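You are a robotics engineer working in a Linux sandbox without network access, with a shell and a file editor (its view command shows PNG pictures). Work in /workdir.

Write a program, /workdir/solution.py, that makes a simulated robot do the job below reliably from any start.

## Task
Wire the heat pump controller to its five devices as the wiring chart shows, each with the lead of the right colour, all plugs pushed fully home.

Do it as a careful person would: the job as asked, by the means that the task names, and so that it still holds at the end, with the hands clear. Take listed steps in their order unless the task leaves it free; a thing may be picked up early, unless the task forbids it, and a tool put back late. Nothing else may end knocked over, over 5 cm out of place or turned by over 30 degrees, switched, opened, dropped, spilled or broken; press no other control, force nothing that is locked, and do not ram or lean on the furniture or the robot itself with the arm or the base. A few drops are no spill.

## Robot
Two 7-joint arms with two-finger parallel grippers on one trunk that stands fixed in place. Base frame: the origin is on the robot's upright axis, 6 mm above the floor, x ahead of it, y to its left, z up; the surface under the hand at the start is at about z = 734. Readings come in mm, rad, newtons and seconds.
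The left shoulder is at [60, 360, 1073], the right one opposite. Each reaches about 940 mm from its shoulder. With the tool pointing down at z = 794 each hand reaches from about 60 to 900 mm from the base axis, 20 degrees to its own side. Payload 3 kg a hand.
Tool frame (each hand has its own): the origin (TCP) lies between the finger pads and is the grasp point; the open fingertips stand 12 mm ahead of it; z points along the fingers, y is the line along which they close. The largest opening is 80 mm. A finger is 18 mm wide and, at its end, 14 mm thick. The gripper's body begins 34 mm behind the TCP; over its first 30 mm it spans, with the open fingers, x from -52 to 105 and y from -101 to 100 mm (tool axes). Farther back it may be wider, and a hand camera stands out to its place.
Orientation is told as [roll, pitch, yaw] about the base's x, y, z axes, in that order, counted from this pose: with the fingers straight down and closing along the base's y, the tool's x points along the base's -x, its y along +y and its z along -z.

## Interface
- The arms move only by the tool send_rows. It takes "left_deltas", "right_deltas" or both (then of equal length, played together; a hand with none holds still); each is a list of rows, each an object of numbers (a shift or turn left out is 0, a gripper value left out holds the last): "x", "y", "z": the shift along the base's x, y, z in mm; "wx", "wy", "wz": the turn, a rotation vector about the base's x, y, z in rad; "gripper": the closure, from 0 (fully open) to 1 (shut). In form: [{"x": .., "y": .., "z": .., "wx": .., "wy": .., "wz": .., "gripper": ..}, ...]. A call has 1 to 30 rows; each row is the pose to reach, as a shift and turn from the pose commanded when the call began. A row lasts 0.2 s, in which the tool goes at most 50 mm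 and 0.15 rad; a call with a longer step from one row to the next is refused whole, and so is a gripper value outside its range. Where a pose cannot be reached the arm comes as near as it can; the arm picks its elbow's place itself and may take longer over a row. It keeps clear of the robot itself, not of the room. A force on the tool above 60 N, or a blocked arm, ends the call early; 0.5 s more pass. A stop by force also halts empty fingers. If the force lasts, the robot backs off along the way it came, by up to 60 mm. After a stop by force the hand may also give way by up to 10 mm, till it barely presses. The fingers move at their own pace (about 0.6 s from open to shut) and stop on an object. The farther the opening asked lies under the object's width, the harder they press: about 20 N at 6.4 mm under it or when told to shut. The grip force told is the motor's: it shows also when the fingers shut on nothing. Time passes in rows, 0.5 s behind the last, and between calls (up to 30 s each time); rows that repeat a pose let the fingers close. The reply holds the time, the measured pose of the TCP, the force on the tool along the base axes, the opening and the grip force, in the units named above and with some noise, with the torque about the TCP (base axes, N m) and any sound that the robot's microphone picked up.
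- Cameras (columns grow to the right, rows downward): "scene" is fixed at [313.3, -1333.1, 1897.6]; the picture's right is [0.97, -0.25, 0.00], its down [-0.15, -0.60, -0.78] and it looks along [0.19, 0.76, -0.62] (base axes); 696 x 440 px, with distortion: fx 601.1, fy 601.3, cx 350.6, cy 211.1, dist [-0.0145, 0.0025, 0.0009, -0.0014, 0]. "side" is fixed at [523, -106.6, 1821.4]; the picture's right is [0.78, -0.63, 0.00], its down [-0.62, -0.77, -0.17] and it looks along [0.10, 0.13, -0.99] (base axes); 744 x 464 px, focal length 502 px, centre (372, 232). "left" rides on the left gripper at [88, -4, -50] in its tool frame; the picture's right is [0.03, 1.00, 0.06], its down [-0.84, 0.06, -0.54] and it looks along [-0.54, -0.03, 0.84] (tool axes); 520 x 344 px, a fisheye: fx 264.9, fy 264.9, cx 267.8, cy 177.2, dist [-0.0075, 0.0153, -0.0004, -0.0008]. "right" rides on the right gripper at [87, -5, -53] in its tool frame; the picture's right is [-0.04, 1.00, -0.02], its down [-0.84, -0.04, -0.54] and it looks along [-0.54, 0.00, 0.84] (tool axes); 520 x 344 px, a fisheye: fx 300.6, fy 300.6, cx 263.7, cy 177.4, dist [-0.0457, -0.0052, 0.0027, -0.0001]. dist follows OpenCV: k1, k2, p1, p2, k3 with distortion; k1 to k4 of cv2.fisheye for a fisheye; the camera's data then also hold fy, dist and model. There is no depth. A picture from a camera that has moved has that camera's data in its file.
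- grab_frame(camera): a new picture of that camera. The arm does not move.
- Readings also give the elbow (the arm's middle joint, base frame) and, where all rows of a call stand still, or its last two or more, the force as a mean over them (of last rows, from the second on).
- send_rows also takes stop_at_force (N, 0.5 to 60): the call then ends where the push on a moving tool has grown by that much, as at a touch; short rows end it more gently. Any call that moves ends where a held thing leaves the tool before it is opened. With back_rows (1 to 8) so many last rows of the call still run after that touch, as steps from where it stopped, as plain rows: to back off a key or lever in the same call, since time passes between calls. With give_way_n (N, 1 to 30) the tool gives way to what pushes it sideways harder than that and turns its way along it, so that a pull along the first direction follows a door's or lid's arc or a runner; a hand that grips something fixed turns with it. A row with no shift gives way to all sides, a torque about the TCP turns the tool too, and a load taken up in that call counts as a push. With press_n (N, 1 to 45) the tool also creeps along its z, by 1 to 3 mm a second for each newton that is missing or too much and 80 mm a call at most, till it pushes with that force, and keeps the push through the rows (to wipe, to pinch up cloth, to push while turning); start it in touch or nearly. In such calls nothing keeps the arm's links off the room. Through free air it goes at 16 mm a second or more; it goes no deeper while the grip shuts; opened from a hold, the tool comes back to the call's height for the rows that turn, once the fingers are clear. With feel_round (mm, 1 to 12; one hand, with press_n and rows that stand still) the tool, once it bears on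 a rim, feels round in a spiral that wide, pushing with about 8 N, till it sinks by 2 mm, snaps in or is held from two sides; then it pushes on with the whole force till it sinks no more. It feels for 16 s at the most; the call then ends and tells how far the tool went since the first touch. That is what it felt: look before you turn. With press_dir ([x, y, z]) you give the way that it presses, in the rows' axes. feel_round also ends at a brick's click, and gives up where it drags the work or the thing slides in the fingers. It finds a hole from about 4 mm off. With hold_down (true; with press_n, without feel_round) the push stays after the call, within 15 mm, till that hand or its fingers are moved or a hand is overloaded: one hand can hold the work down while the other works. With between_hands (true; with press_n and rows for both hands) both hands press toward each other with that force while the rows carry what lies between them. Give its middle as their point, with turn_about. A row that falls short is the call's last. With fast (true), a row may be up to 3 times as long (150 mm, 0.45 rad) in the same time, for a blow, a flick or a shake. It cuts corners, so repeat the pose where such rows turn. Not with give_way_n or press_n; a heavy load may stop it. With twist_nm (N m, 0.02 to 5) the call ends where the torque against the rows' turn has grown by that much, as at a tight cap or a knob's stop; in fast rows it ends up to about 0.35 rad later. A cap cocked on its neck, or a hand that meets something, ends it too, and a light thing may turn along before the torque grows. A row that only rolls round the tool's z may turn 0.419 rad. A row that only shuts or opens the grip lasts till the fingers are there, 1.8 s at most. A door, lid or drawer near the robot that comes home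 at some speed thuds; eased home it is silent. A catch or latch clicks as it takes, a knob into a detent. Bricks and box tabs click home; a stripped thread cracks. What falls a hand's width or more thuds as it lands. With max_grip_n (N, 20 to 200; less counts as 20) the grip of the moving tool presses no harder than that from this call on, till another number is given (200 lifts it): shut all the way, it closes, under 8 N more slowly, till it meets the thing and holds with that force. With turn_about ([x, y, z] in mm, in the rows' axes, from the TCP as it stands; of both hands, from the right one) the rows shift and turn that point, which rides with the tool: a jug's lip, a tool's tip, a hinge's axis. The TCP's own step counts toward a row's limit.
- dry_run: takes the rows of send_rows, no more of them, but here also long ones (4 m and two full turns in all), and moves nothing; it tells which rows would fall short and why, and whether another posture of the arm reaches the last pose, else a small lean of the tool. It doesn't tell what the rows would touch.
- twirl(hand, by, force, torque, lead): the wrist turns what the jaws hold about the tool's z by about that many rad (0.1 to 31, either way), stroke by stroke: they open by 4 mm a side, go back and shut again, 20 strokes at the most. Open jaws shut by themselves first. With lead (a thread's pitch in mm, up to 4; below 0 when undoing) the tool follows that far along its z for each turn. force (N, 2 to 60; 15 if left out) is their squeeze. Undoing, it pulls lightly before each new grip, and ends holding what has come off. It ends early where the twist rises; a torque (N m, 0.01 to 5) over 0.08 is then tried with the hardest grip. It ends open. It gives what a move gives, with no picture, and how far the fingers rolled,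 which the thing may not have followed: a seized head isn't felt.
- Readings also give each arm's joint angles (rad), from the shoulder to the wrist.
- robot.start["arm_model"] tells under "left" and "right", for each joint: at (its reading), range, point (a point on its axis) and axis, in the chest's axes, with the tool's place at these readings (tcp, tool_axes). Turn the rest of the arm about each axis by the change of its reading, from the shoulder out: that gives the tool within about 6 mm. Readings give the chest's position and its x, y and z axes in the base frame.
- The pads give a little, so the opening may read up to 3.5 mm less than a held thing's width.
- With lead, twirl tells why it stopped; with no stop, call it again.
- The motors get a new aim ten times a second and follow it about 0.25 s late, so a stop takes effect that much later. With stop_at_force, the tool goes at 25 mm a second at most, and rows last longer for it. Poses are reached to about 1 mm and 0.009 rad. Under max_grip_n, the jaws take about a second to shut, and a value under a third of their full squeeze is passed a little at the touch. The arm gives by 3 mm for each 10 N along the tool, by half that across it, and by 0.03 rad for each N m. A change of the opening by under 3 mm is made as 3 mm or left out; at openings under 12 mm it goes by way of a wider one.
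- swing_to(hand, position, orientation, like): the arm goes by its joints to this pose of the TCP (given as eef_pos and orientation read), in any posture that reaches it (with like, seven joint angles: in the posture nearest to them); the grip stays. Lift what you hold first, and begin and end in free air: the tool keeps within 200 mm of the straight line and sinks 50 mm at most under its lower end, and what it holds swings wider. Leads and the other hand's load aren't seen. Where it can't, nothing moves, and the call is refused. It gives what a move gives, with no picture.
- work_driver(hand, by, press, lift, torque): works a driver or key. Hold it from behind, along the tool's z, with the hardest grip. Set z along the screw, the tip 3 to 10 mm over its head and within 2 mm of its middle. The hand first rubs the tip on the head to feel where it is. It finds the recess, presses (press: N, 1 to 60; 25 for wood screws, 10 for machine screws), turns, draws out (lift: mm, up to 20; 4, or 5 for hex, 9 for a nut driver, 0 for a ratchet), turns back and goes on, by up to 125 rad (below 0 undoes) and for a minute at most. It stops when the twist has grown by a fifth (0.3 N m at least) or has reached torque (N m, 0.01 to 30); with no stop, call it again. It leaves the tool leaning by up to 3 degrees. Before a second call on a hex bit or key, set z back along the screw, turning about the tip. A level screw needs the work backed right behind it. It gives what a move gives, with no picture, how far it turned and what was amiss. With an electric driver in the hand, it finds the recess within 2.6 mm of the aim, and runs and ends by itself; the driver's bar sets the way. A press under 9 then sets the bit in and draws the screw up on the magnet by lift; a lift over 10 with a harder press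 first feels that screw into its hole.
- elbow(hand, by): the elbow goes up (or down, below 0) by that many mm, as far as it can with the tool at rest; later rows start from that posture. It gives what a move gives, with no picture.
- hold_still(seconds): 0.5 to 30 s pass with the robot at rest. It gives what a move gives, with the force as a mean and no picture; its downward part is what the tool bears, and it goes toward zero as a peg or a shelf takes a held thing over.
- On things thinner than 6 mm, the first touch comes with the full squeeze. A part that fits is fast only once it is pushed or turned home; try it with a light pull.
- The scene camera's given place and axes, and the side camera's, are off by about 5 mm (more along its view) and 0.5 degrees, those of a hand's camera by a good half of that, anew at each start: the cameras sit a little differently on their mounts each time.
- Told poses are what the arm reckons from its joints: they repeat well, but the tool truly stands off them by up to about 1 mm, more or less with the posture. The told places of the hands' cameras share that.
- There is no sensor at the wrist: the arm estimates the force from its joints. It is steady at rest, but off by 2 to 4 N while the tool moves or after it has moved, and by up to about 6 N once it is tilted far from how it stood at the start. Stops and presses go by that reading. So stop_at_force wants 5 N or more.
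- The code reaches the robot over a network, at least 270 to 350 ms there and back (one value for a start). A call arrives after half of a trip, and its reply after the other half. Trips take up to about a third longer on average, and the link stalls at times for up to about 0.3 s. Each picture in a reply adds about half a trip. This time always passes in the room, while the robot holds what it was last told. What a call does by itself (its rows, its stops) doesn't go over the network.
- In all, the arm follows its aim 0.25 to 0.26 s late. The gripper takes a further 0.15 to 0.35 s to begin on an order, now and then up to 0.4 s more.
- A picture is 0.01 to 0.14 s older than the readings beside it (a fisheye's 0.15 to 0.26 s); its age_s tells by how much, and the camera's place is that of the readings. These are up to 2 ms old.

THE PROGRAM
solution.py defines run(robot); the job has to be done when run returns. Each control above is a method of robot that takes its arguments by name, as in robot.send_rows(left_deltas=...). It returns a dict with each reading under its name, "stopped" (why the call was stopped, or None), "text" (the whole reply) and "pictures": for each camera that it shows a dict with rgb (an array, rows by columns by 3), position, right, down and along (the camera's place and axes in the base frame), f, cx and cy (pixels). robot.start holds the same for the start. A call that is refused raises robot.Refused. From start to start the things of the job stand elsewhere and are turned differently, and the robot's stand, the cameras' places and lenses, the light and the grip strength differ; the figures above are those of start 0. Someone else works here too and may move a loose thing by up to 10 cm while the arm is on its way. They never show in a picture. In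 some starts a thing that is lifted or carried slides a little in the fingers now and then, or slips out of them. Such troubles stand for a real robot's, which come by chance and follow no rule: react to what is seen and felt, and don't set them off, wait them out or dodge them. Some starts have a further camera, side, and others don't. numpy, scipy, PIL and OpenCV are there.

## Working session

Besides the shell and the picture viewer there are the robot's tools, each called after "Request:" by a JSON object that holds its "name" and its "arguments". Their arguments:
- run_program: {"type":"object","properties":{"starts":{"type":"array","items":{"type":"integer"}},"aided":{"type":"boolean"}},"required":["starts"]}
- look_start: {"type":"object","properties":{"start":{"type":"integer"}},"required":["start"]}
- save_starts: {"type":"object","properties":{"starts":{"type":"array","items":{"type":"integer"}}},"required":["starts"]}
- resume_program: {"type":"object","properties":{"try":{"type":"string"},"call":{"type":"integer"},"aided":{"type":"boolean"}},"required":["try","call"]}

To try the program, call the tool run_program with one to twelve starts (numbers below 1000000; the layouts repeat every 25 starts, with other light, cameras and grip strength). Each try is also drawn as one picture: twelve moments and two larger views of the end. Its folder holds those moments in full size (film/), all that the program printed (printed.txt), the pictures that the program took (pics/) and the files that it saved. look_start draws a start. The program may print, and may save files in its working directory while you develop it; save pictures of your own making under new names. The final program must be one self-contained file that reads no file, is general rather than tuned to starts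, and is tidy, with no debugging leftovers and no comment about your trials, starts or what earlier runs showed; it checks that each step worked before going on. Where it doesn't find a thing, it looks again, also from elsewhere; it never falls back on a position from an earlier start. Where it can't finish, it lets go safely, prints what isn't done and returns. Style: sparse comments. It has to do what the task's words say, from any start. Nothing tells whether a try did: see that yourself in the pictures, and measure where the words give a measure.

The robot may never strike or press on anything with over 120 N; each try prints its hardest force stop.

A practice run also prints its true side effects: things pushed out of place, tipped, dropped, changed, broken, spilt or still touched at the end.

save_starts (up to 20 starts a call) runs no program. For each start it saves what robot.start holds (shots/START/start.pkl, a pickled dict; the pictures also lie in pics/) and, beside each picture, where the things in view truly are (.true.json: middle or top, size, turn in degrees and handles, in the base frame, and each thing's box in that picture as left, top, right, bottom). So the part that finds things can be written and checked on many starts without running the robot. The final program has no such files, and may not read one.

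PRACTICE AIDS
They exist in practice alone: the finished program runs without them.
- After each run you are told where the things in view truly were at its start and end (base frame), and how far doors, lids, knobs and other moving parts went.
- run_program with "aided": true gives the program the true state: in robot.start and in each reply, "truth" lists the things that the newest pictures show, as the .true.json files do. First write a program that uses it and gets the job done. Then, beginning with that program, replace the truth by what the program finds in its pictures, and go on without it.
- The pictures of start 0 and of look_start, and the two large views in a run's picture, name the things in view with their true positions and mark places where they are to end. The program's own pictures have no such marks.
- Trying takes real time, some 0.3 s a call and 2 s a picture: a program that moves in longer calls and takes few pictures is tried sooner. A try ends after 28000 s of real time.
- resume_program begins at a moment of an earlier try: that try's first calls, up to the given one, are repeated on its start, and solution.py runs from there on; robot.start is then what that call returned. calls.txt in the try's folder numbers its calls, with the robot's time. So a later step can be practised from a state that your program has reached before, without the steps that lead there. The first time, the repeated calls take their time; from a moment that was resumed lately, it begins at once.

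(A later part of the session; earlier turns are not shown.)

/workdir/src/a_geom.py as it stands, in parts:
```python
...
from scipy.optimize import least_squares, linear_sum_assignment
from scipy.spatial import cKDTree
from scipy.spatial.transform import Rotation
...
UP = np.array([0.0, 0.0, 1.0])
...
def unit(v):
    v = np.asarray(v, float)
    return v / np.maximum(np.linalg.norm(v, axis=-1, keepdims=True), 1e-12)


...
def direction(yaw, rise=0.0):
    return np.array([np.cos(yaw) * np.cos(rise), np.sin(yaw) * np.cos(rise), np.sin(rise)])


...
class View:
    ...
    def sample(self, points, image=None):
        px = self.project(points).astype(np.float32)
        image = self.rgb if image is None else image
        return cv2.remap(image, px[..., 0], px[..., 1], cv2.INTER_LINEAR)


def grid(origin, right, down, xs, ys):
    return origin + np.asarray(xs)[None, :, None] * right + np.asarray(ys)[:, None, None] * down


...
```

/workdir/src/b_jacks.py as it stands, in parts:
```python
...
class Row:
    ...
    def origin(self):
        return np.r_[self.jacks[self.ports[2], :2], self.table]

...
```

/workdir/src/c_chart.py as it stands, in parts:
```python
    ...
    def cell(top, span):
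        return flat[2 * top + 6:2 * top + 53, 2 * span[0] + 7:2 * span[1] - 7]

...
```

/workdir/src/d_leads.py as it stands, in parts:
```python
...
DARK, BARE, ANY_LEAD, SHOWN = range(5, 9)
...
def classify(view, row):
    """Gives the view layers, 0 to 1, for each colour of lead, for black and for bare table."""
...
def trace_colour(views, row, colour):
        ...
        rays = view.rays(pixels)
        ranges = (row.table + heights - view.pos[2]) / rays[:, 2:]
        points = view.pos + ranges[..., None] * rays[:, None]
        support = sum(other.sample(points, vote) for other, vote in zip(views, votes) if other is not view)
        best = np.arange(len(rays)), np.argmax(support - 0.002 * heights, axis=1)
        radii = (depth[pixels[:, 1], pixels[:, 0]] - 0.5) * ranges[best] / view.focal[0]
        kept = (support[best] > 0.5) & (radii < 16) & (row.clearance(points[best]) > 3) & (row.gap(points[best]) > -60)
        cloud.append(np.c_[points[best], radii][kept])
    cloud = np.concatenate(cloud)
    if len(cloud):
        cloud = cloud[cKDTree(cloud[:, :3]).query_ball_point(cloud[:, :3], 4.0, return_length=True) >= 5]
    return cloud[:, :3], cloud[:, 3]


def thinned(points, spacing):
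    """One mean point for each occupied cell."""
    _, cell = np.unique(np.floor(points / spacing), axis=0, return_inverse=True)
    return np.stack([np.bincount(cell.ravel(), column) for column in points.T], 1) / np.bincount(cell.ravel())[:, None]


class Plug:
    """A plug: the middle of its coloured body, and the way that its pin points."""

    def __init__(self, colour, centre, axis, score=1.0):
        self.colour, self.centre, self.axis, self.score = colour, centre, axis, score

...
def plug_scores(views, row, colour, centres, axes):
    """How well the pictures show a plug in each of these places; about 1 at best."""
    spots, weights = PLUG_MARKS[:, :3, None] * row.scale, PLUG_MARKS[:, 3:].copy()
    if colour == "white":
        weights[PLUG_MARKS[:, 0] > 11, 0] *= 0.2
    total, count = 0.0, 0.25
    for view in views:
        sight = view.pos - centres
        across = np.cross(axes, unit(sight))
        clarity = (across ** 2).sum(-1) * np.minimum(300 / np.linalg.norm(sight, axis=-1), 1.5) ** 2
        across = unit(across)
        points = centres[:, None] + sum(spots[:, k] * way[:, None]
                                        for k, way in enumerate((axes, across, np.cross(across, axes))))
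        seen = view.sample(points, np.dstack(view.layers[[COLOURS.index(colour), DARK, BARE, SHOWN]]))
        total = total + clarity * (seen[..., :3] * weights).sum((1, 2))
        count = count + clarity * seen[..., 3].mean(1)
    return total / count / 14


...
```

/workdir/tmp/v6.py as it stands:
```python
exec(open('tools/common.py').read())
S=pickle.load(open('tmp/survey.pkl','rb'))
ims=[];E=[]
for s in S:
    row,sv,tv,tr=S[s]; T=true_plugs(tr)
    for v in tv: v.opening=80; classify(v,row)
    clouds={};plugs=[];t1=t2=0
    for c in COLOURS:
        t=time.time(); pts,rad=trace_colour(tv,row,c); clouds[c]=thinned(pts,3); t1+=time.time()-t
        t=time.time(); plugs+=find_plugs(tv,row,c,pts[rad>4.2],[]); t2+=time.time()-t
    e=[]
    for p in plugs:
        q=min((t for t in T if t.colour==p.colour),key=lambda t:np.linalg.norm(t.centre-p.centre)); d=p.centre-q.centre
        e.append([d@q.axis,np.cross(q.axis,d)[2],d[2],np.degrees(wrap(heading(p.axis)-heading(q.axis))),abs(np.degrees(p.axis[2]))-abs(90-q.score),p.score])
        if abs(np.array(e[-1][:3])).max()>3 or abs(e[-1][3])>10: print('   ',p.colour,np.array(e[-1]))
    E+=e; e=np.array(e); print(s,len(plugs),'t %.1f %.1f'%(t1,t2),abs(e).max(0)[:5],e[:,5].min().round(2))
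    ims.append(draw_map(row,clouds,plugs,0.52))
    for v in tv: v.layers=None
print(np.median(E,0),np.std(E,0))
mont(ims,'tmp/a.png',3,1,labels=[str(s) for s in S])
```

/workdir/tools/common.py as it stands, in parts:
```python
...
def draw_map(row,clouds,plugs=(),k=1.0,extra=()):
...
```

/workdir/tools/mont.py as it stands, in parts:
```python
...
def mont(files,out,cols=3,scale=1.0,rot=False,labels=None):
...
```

View /workdir/tmp/a.png

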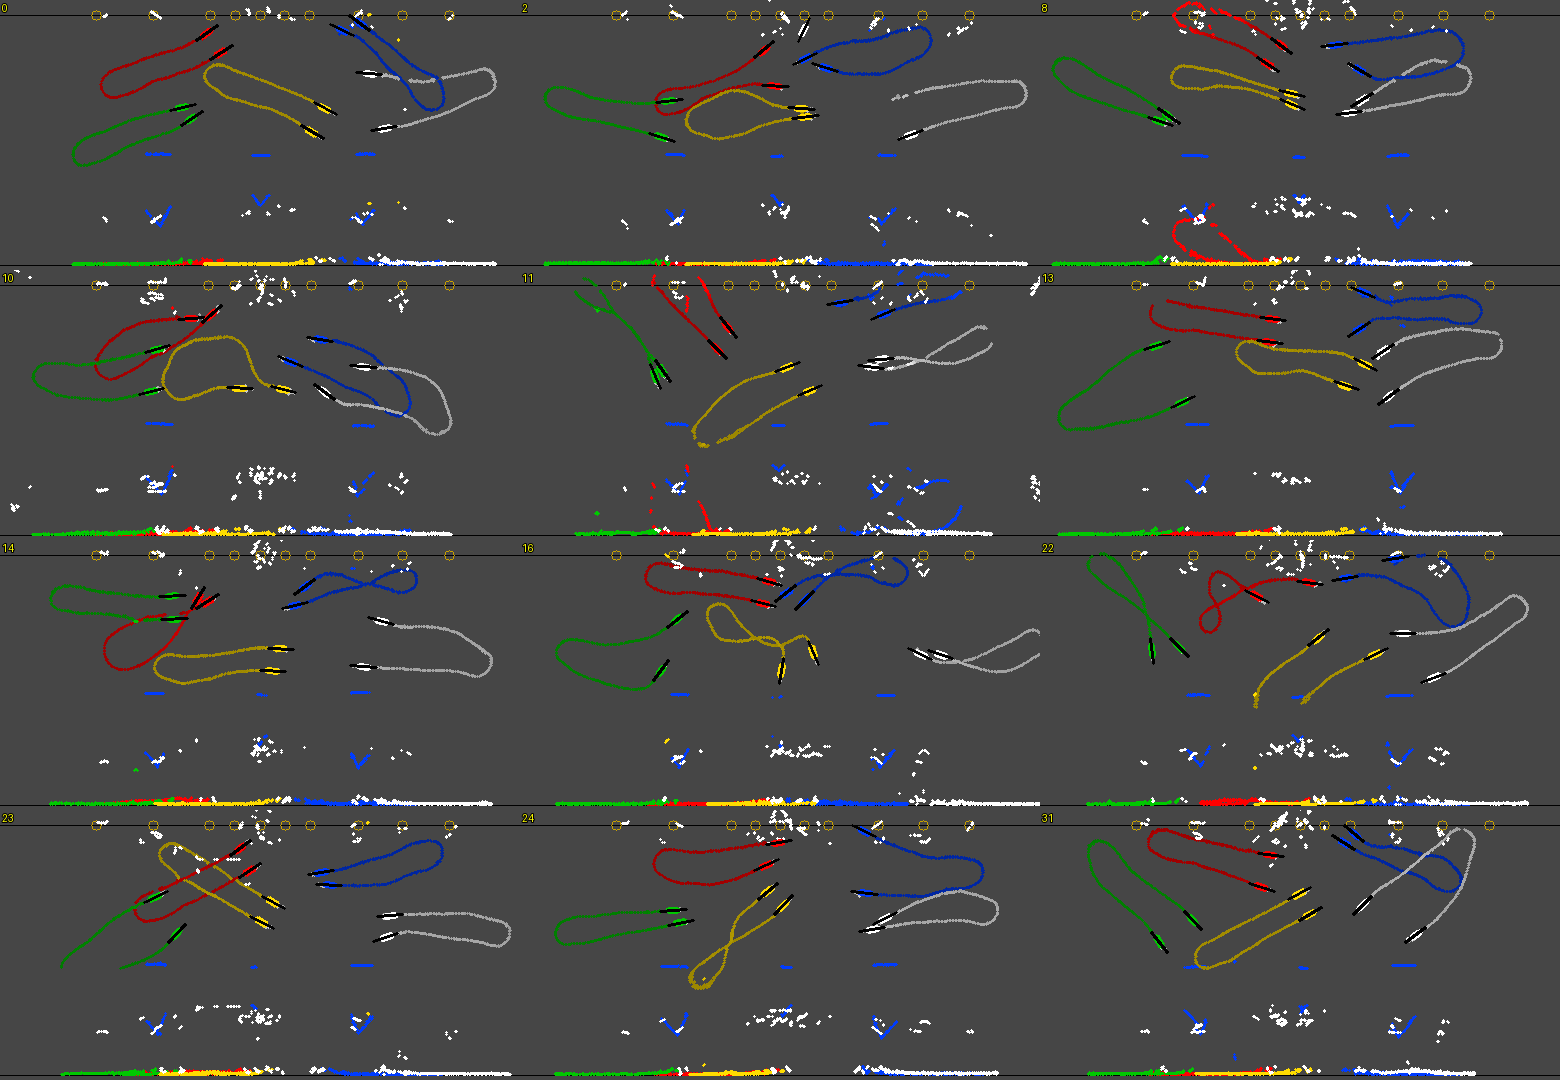

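View /workdir/tmp/b.png

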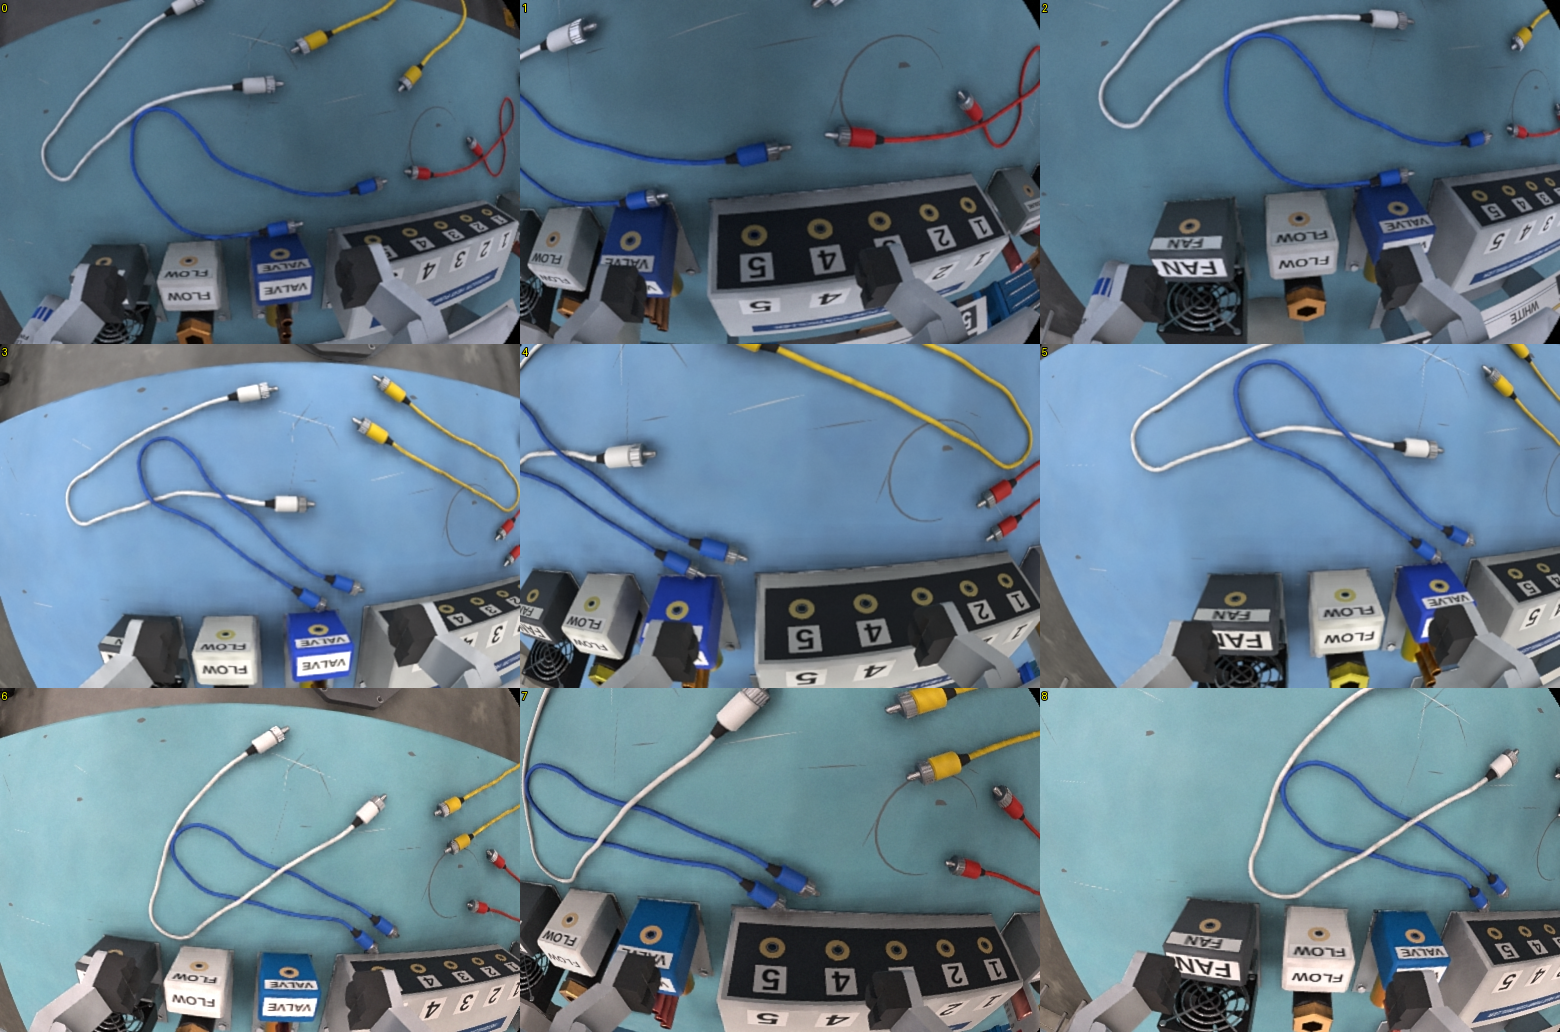

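```bash
cd /workdir && python3 - <<'E'
s=open('src/d_leads.py').read()
a=s.index("    cloud = np.concatenate(cloud)\n"); b=s.index("def thinned")
s=s[:a]+'''    cloud = np.concatenate(cloud)
    cloud = cloud[cKDTree(cloud[:, :3]).query_ball_point(cloud[:, :3], 4.0, return_length=True) >= 5]
    cloud = cloud[supported(cloud[:, :3], row)]
    return cloud[:, :3], cloud[:, 3]


def supported(points, row):
    """Which points belong to a long strand that rests on the table or hangs from a jack."""
    pairs = cKDTree(points).query_pairs(9.0, output_type="ndarray")
    count, strands = connected_components(coo_matrix((np.ones(len(pairs)), pairs.T), (len(points),) * 2), False)
    borne = (points[:, 2] < row.table + 16) | (cKDTree(row.jacks - 50 * row.normal).query(points)[0] < 12)
    real = [k for k in range(count)
            if borne[strands == k].any() and np.linalg.norm(np.ptp(points[strands == k], axis=0)) > 40]
    return cKDTree(points[np.isin(strands, real)]).query(points)[0] < 30


'''+s[b:]
s=s.replace('''    _, cell = np.unique(np.floor(points / spacing), axis=0, return_inverse=True)
    return np.stack([np.bincount(cell.ravel(), column) for column in points.T], 1) / np.bincount(cell.ravel())[:, None]
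''','''    cell = np.unique(np.floor(points / spacing), axis=0, return_inverse=True)[1].ravel()
    return np.stack([np.bincount(cell, column) for column in points.T], 1) / np.bincount(cell)[:, None]
''')
s=s.replace("total, count = 0.0, 0.25","total, count = 0.0, 0.1 * len(views)")
s+='''

def follow_cord(plug, cord):
    """Points 6 mm apart along the cord, from the plug on."""
    path, way, blind = [plug.centre - 20 * plug.axis], -plug.axis, 0
    while len(path) < 60 and blind < 5:
        offset = cord - path[-1]
        ahead, aside = offset @ way, np.linalg.norm(np.cross(offset, way), axis=1)
        near = (ahead > 4) & (ahead < 15) & (aside < 2.5 + 0.55 * ahead)
        blind = 0 if near.any() else blind + 1
        if near.any():
            way = unit(np.exp(-(aside[near] / ahead[near] / 0.5) ** 2) @ offset[near])
        path.append(path[-1] + 6 * way)
    return np.array(path[:len(path) - blind])


def table_edge(views, row):
    """The x of the table's front edge."""
    xs = np.arange(380.0, 700.0, 2)
    spots = grid(row.table * UP, direction(0), direction(np.pi / 2), xs, np.arange(-400, 400, 8))
    bare, shown = (sum(view.sample(spots, view.layers[layer]) for view in views).sum(0) for layer in (BARE, SHOWN))
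    return float(xs[np.argmax(bare > 0.75 * shown + 10)])
'''
open('src/d_leads.py','w').write(s)
s=open('src/a_geom.py').read()
s=s.replace("from scipy.spatial import cKDTree","from scipy.sparse import coo_matrix\nfrom scipy.sparse.csgraph import connected_components\nfrom scipy.spatial import cKDTree")
open('src/a_geom.py','w').write(s)
s=open('tmp/v6.py').read()
s=s.replace("draw_map(row,clouds,plugs,0.52)","draw_map(row,clouds,plugs,0.52,np.concatenate([follow_cord(p,clouds[p.colour])[:34:3] for p in plugs]))").replace("e[:,5].min().round(2))","e[:,5].min().round(2),table_edge(tv,row),row.origin.round(),round(row.yaw,2))")
open('tmp/v6.py','w').write(s)
E
python3 tmp/v6.py; python3 - <<'E'
import pickle
r=pickle.load(open('/workdir/shots/0/start.pkl','rb'))
for h in ('left','right'): print(r['arm_model'][h])
E
cat > tmp/v7.py <<'E'
exec(open('tools/common.py').read())
S=pickle.load(open('tmp/survey.pkl','rb'))
ims=[]
for s in S:
    row,sv,tv,tr=S[s]
    for v in tv: v.opening=80; classify(v,row)
    spots=grid(row.origin,row.right,-row.normal,np.arange(-750,750,3),np.arange(-30,400,3))
    bare, shown = (sum(view.sample(spots, view.layers[layer]) for view in tv) for layer in (BARE, SHOWN))
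    im=np.uint8(255*np.dstack([bare/(shown+.01),bare/(shown+.01),shown<.5])); im[100]=(255,0,0); ims.append(im)
    for v in tv: v.layers=None
mont(ims,'tmp/b.png',3,1,labels=[str(s) for s in S])
E
python3 tmp/v7.py
```

```text
0 9 t 0.3 1.1 [1.15 0.99 0.78 2.27 3.97] 0.74 560.0 [790.   0. 734.] 0.11
2 10 t 0.3 1.4 [1.29 0.9  1.14 3.59 0.79] 0.84 582.0 [ 796. -156.  743.] -0.1
8 10 t 0.3 1.2 [1.71 1.48 0.72 1.3  2.45] 0.71 546.0 [797.   3. 743.] -0.02
10 10 t 0.3 1.7 [1.1  1.27 1.11 1.74 2.09] 0.84 534.0 [782.   7. 732.] 0.01
11 10 t 0.3 1.5 [1.89 1.65 0.63 3.02 1.99] 0.82 546.0 [790.  23. 732.] 0.03
13 10 t 0.3 1.6 [1.43 0.86 1.38 2.25 4.22] 0.78 550.0 [789.  27. 737.] -0.08
14 9 t 0.3 1.3 [1.17 1.02 0.85 2.82 0.87] 0.75 552.0 [795.  33. 734.] -0.06
16 10 t 0.3 1.5 [0.68 1.24 1.39 2.21 3.45] 0.79 546.0 [780. -32. 748.] -0.11
22 9 t 0.3 1.3 [0.57 0.76 1.28 4.28 2.28] 0.77 528.0 [767.  33. 735.] -0.07
23 10 t 0.4 1.4 [1.46 0.92 1.88 3.88 3.15] 0.79 524.0 [771.  18. 740.] 0.02
24 10 t 0.3 1.4 [1.28 1.32 0.89 4.64 2.07] 0.77 520.0 [764.  69. 741.] 0.05
31 10 t 0.3 1.6 [1.36 1.21 0.5  3.87 2.18] 0.83 526.0 [775. -79. 743.] 0.02
[-0.34 -0.13 -0.19  0.19  0.45  0.92] [0.69 0.61 0.56 1.38 1.05 0.08]
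{'at': [0.05725, 0.01257, 0.07365, 1.99194, -0.00087, 1.13656, 0.13177], 'range': [[-2.86234, 2.86234], [-1.72788, 1.72788], [-2.86234, 2.86234], [0.10472, 3.03687], [-2.86234, 2.86234], [-0.57596, 3.12414], [-3.64774, 2.07694]], 'point': [[60.0, 360.0, 0.0], [60.0, 360.0, 0.0], [64.0, 359.8, 316.0], [145.7, 349.0, 314.9], [525.6, 298.9, 228.4], [525.6, 298.9, 228.4], [612.9, 287.4, 121.5]], 'axis': [[0.0, 0.0, -1.0], [0.0573, 0.9984, 0.0], [-0.0125, 0.0007, -0.9999], [0.1306, 0.9914, -0.0009], [-0.8996, 0.1189, 0.4202], [0.1309, 0.9914, -0.0001], [-0.0004, 0.0002, 1.0]], 'slides': [False, False, False, False, False, False, False], 'tcp': [612.9, 287.3, 21.5], 'tool_axes': [[-1.0, -0.0005, -0.0004], [-0.0005, 1.0, -0.0002], [0.0004, -0.0002, -1.0]]}
{'at': [0.10437, -0.19583, 0.09076, 2.30261, 0.02059, 1.03446, 0.18326], 'range': [[-2.86234, 2.86234], [-1.72788, 1.72788], [-2.86234, 2.86234], [0.10472, 3.03687], [-2.86234, 2.86234], [-0.57596, 3.12414], [-3.64774, 2.07694]], 'point': [[60.0, -360.0, 0.0], [60.0, -360.0, 0.0], [-1.2, -366.4, 310.0], [78.2, -350.6, 325.9], [443.9, -281.2, 200.5], [443.9, -281.2, 200.5], [530.4, -265.2, 93.5]], 'axis': [[0.0, 0.0, 1.0], [-0.1042, 0.9946, 0.0], [-0.1936, -0.0203, 0.9809], [-0.1921, 0.9812, -0.0176], [0.8451, 0.1563, -0.5112], [-0.1819, 0.9833, 0.0], [-0.0002, 0.0, -1.0]], 'slides': [False, False, False, False, False, False, False], 'tcp': [530.4, -265.2, -6.5], 'tool_axes': [[-1.0, 0.0003, 0.0002], [0.0003, 1.0, 0.0], [-0.0002, 0.0, -1.0]]}
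```

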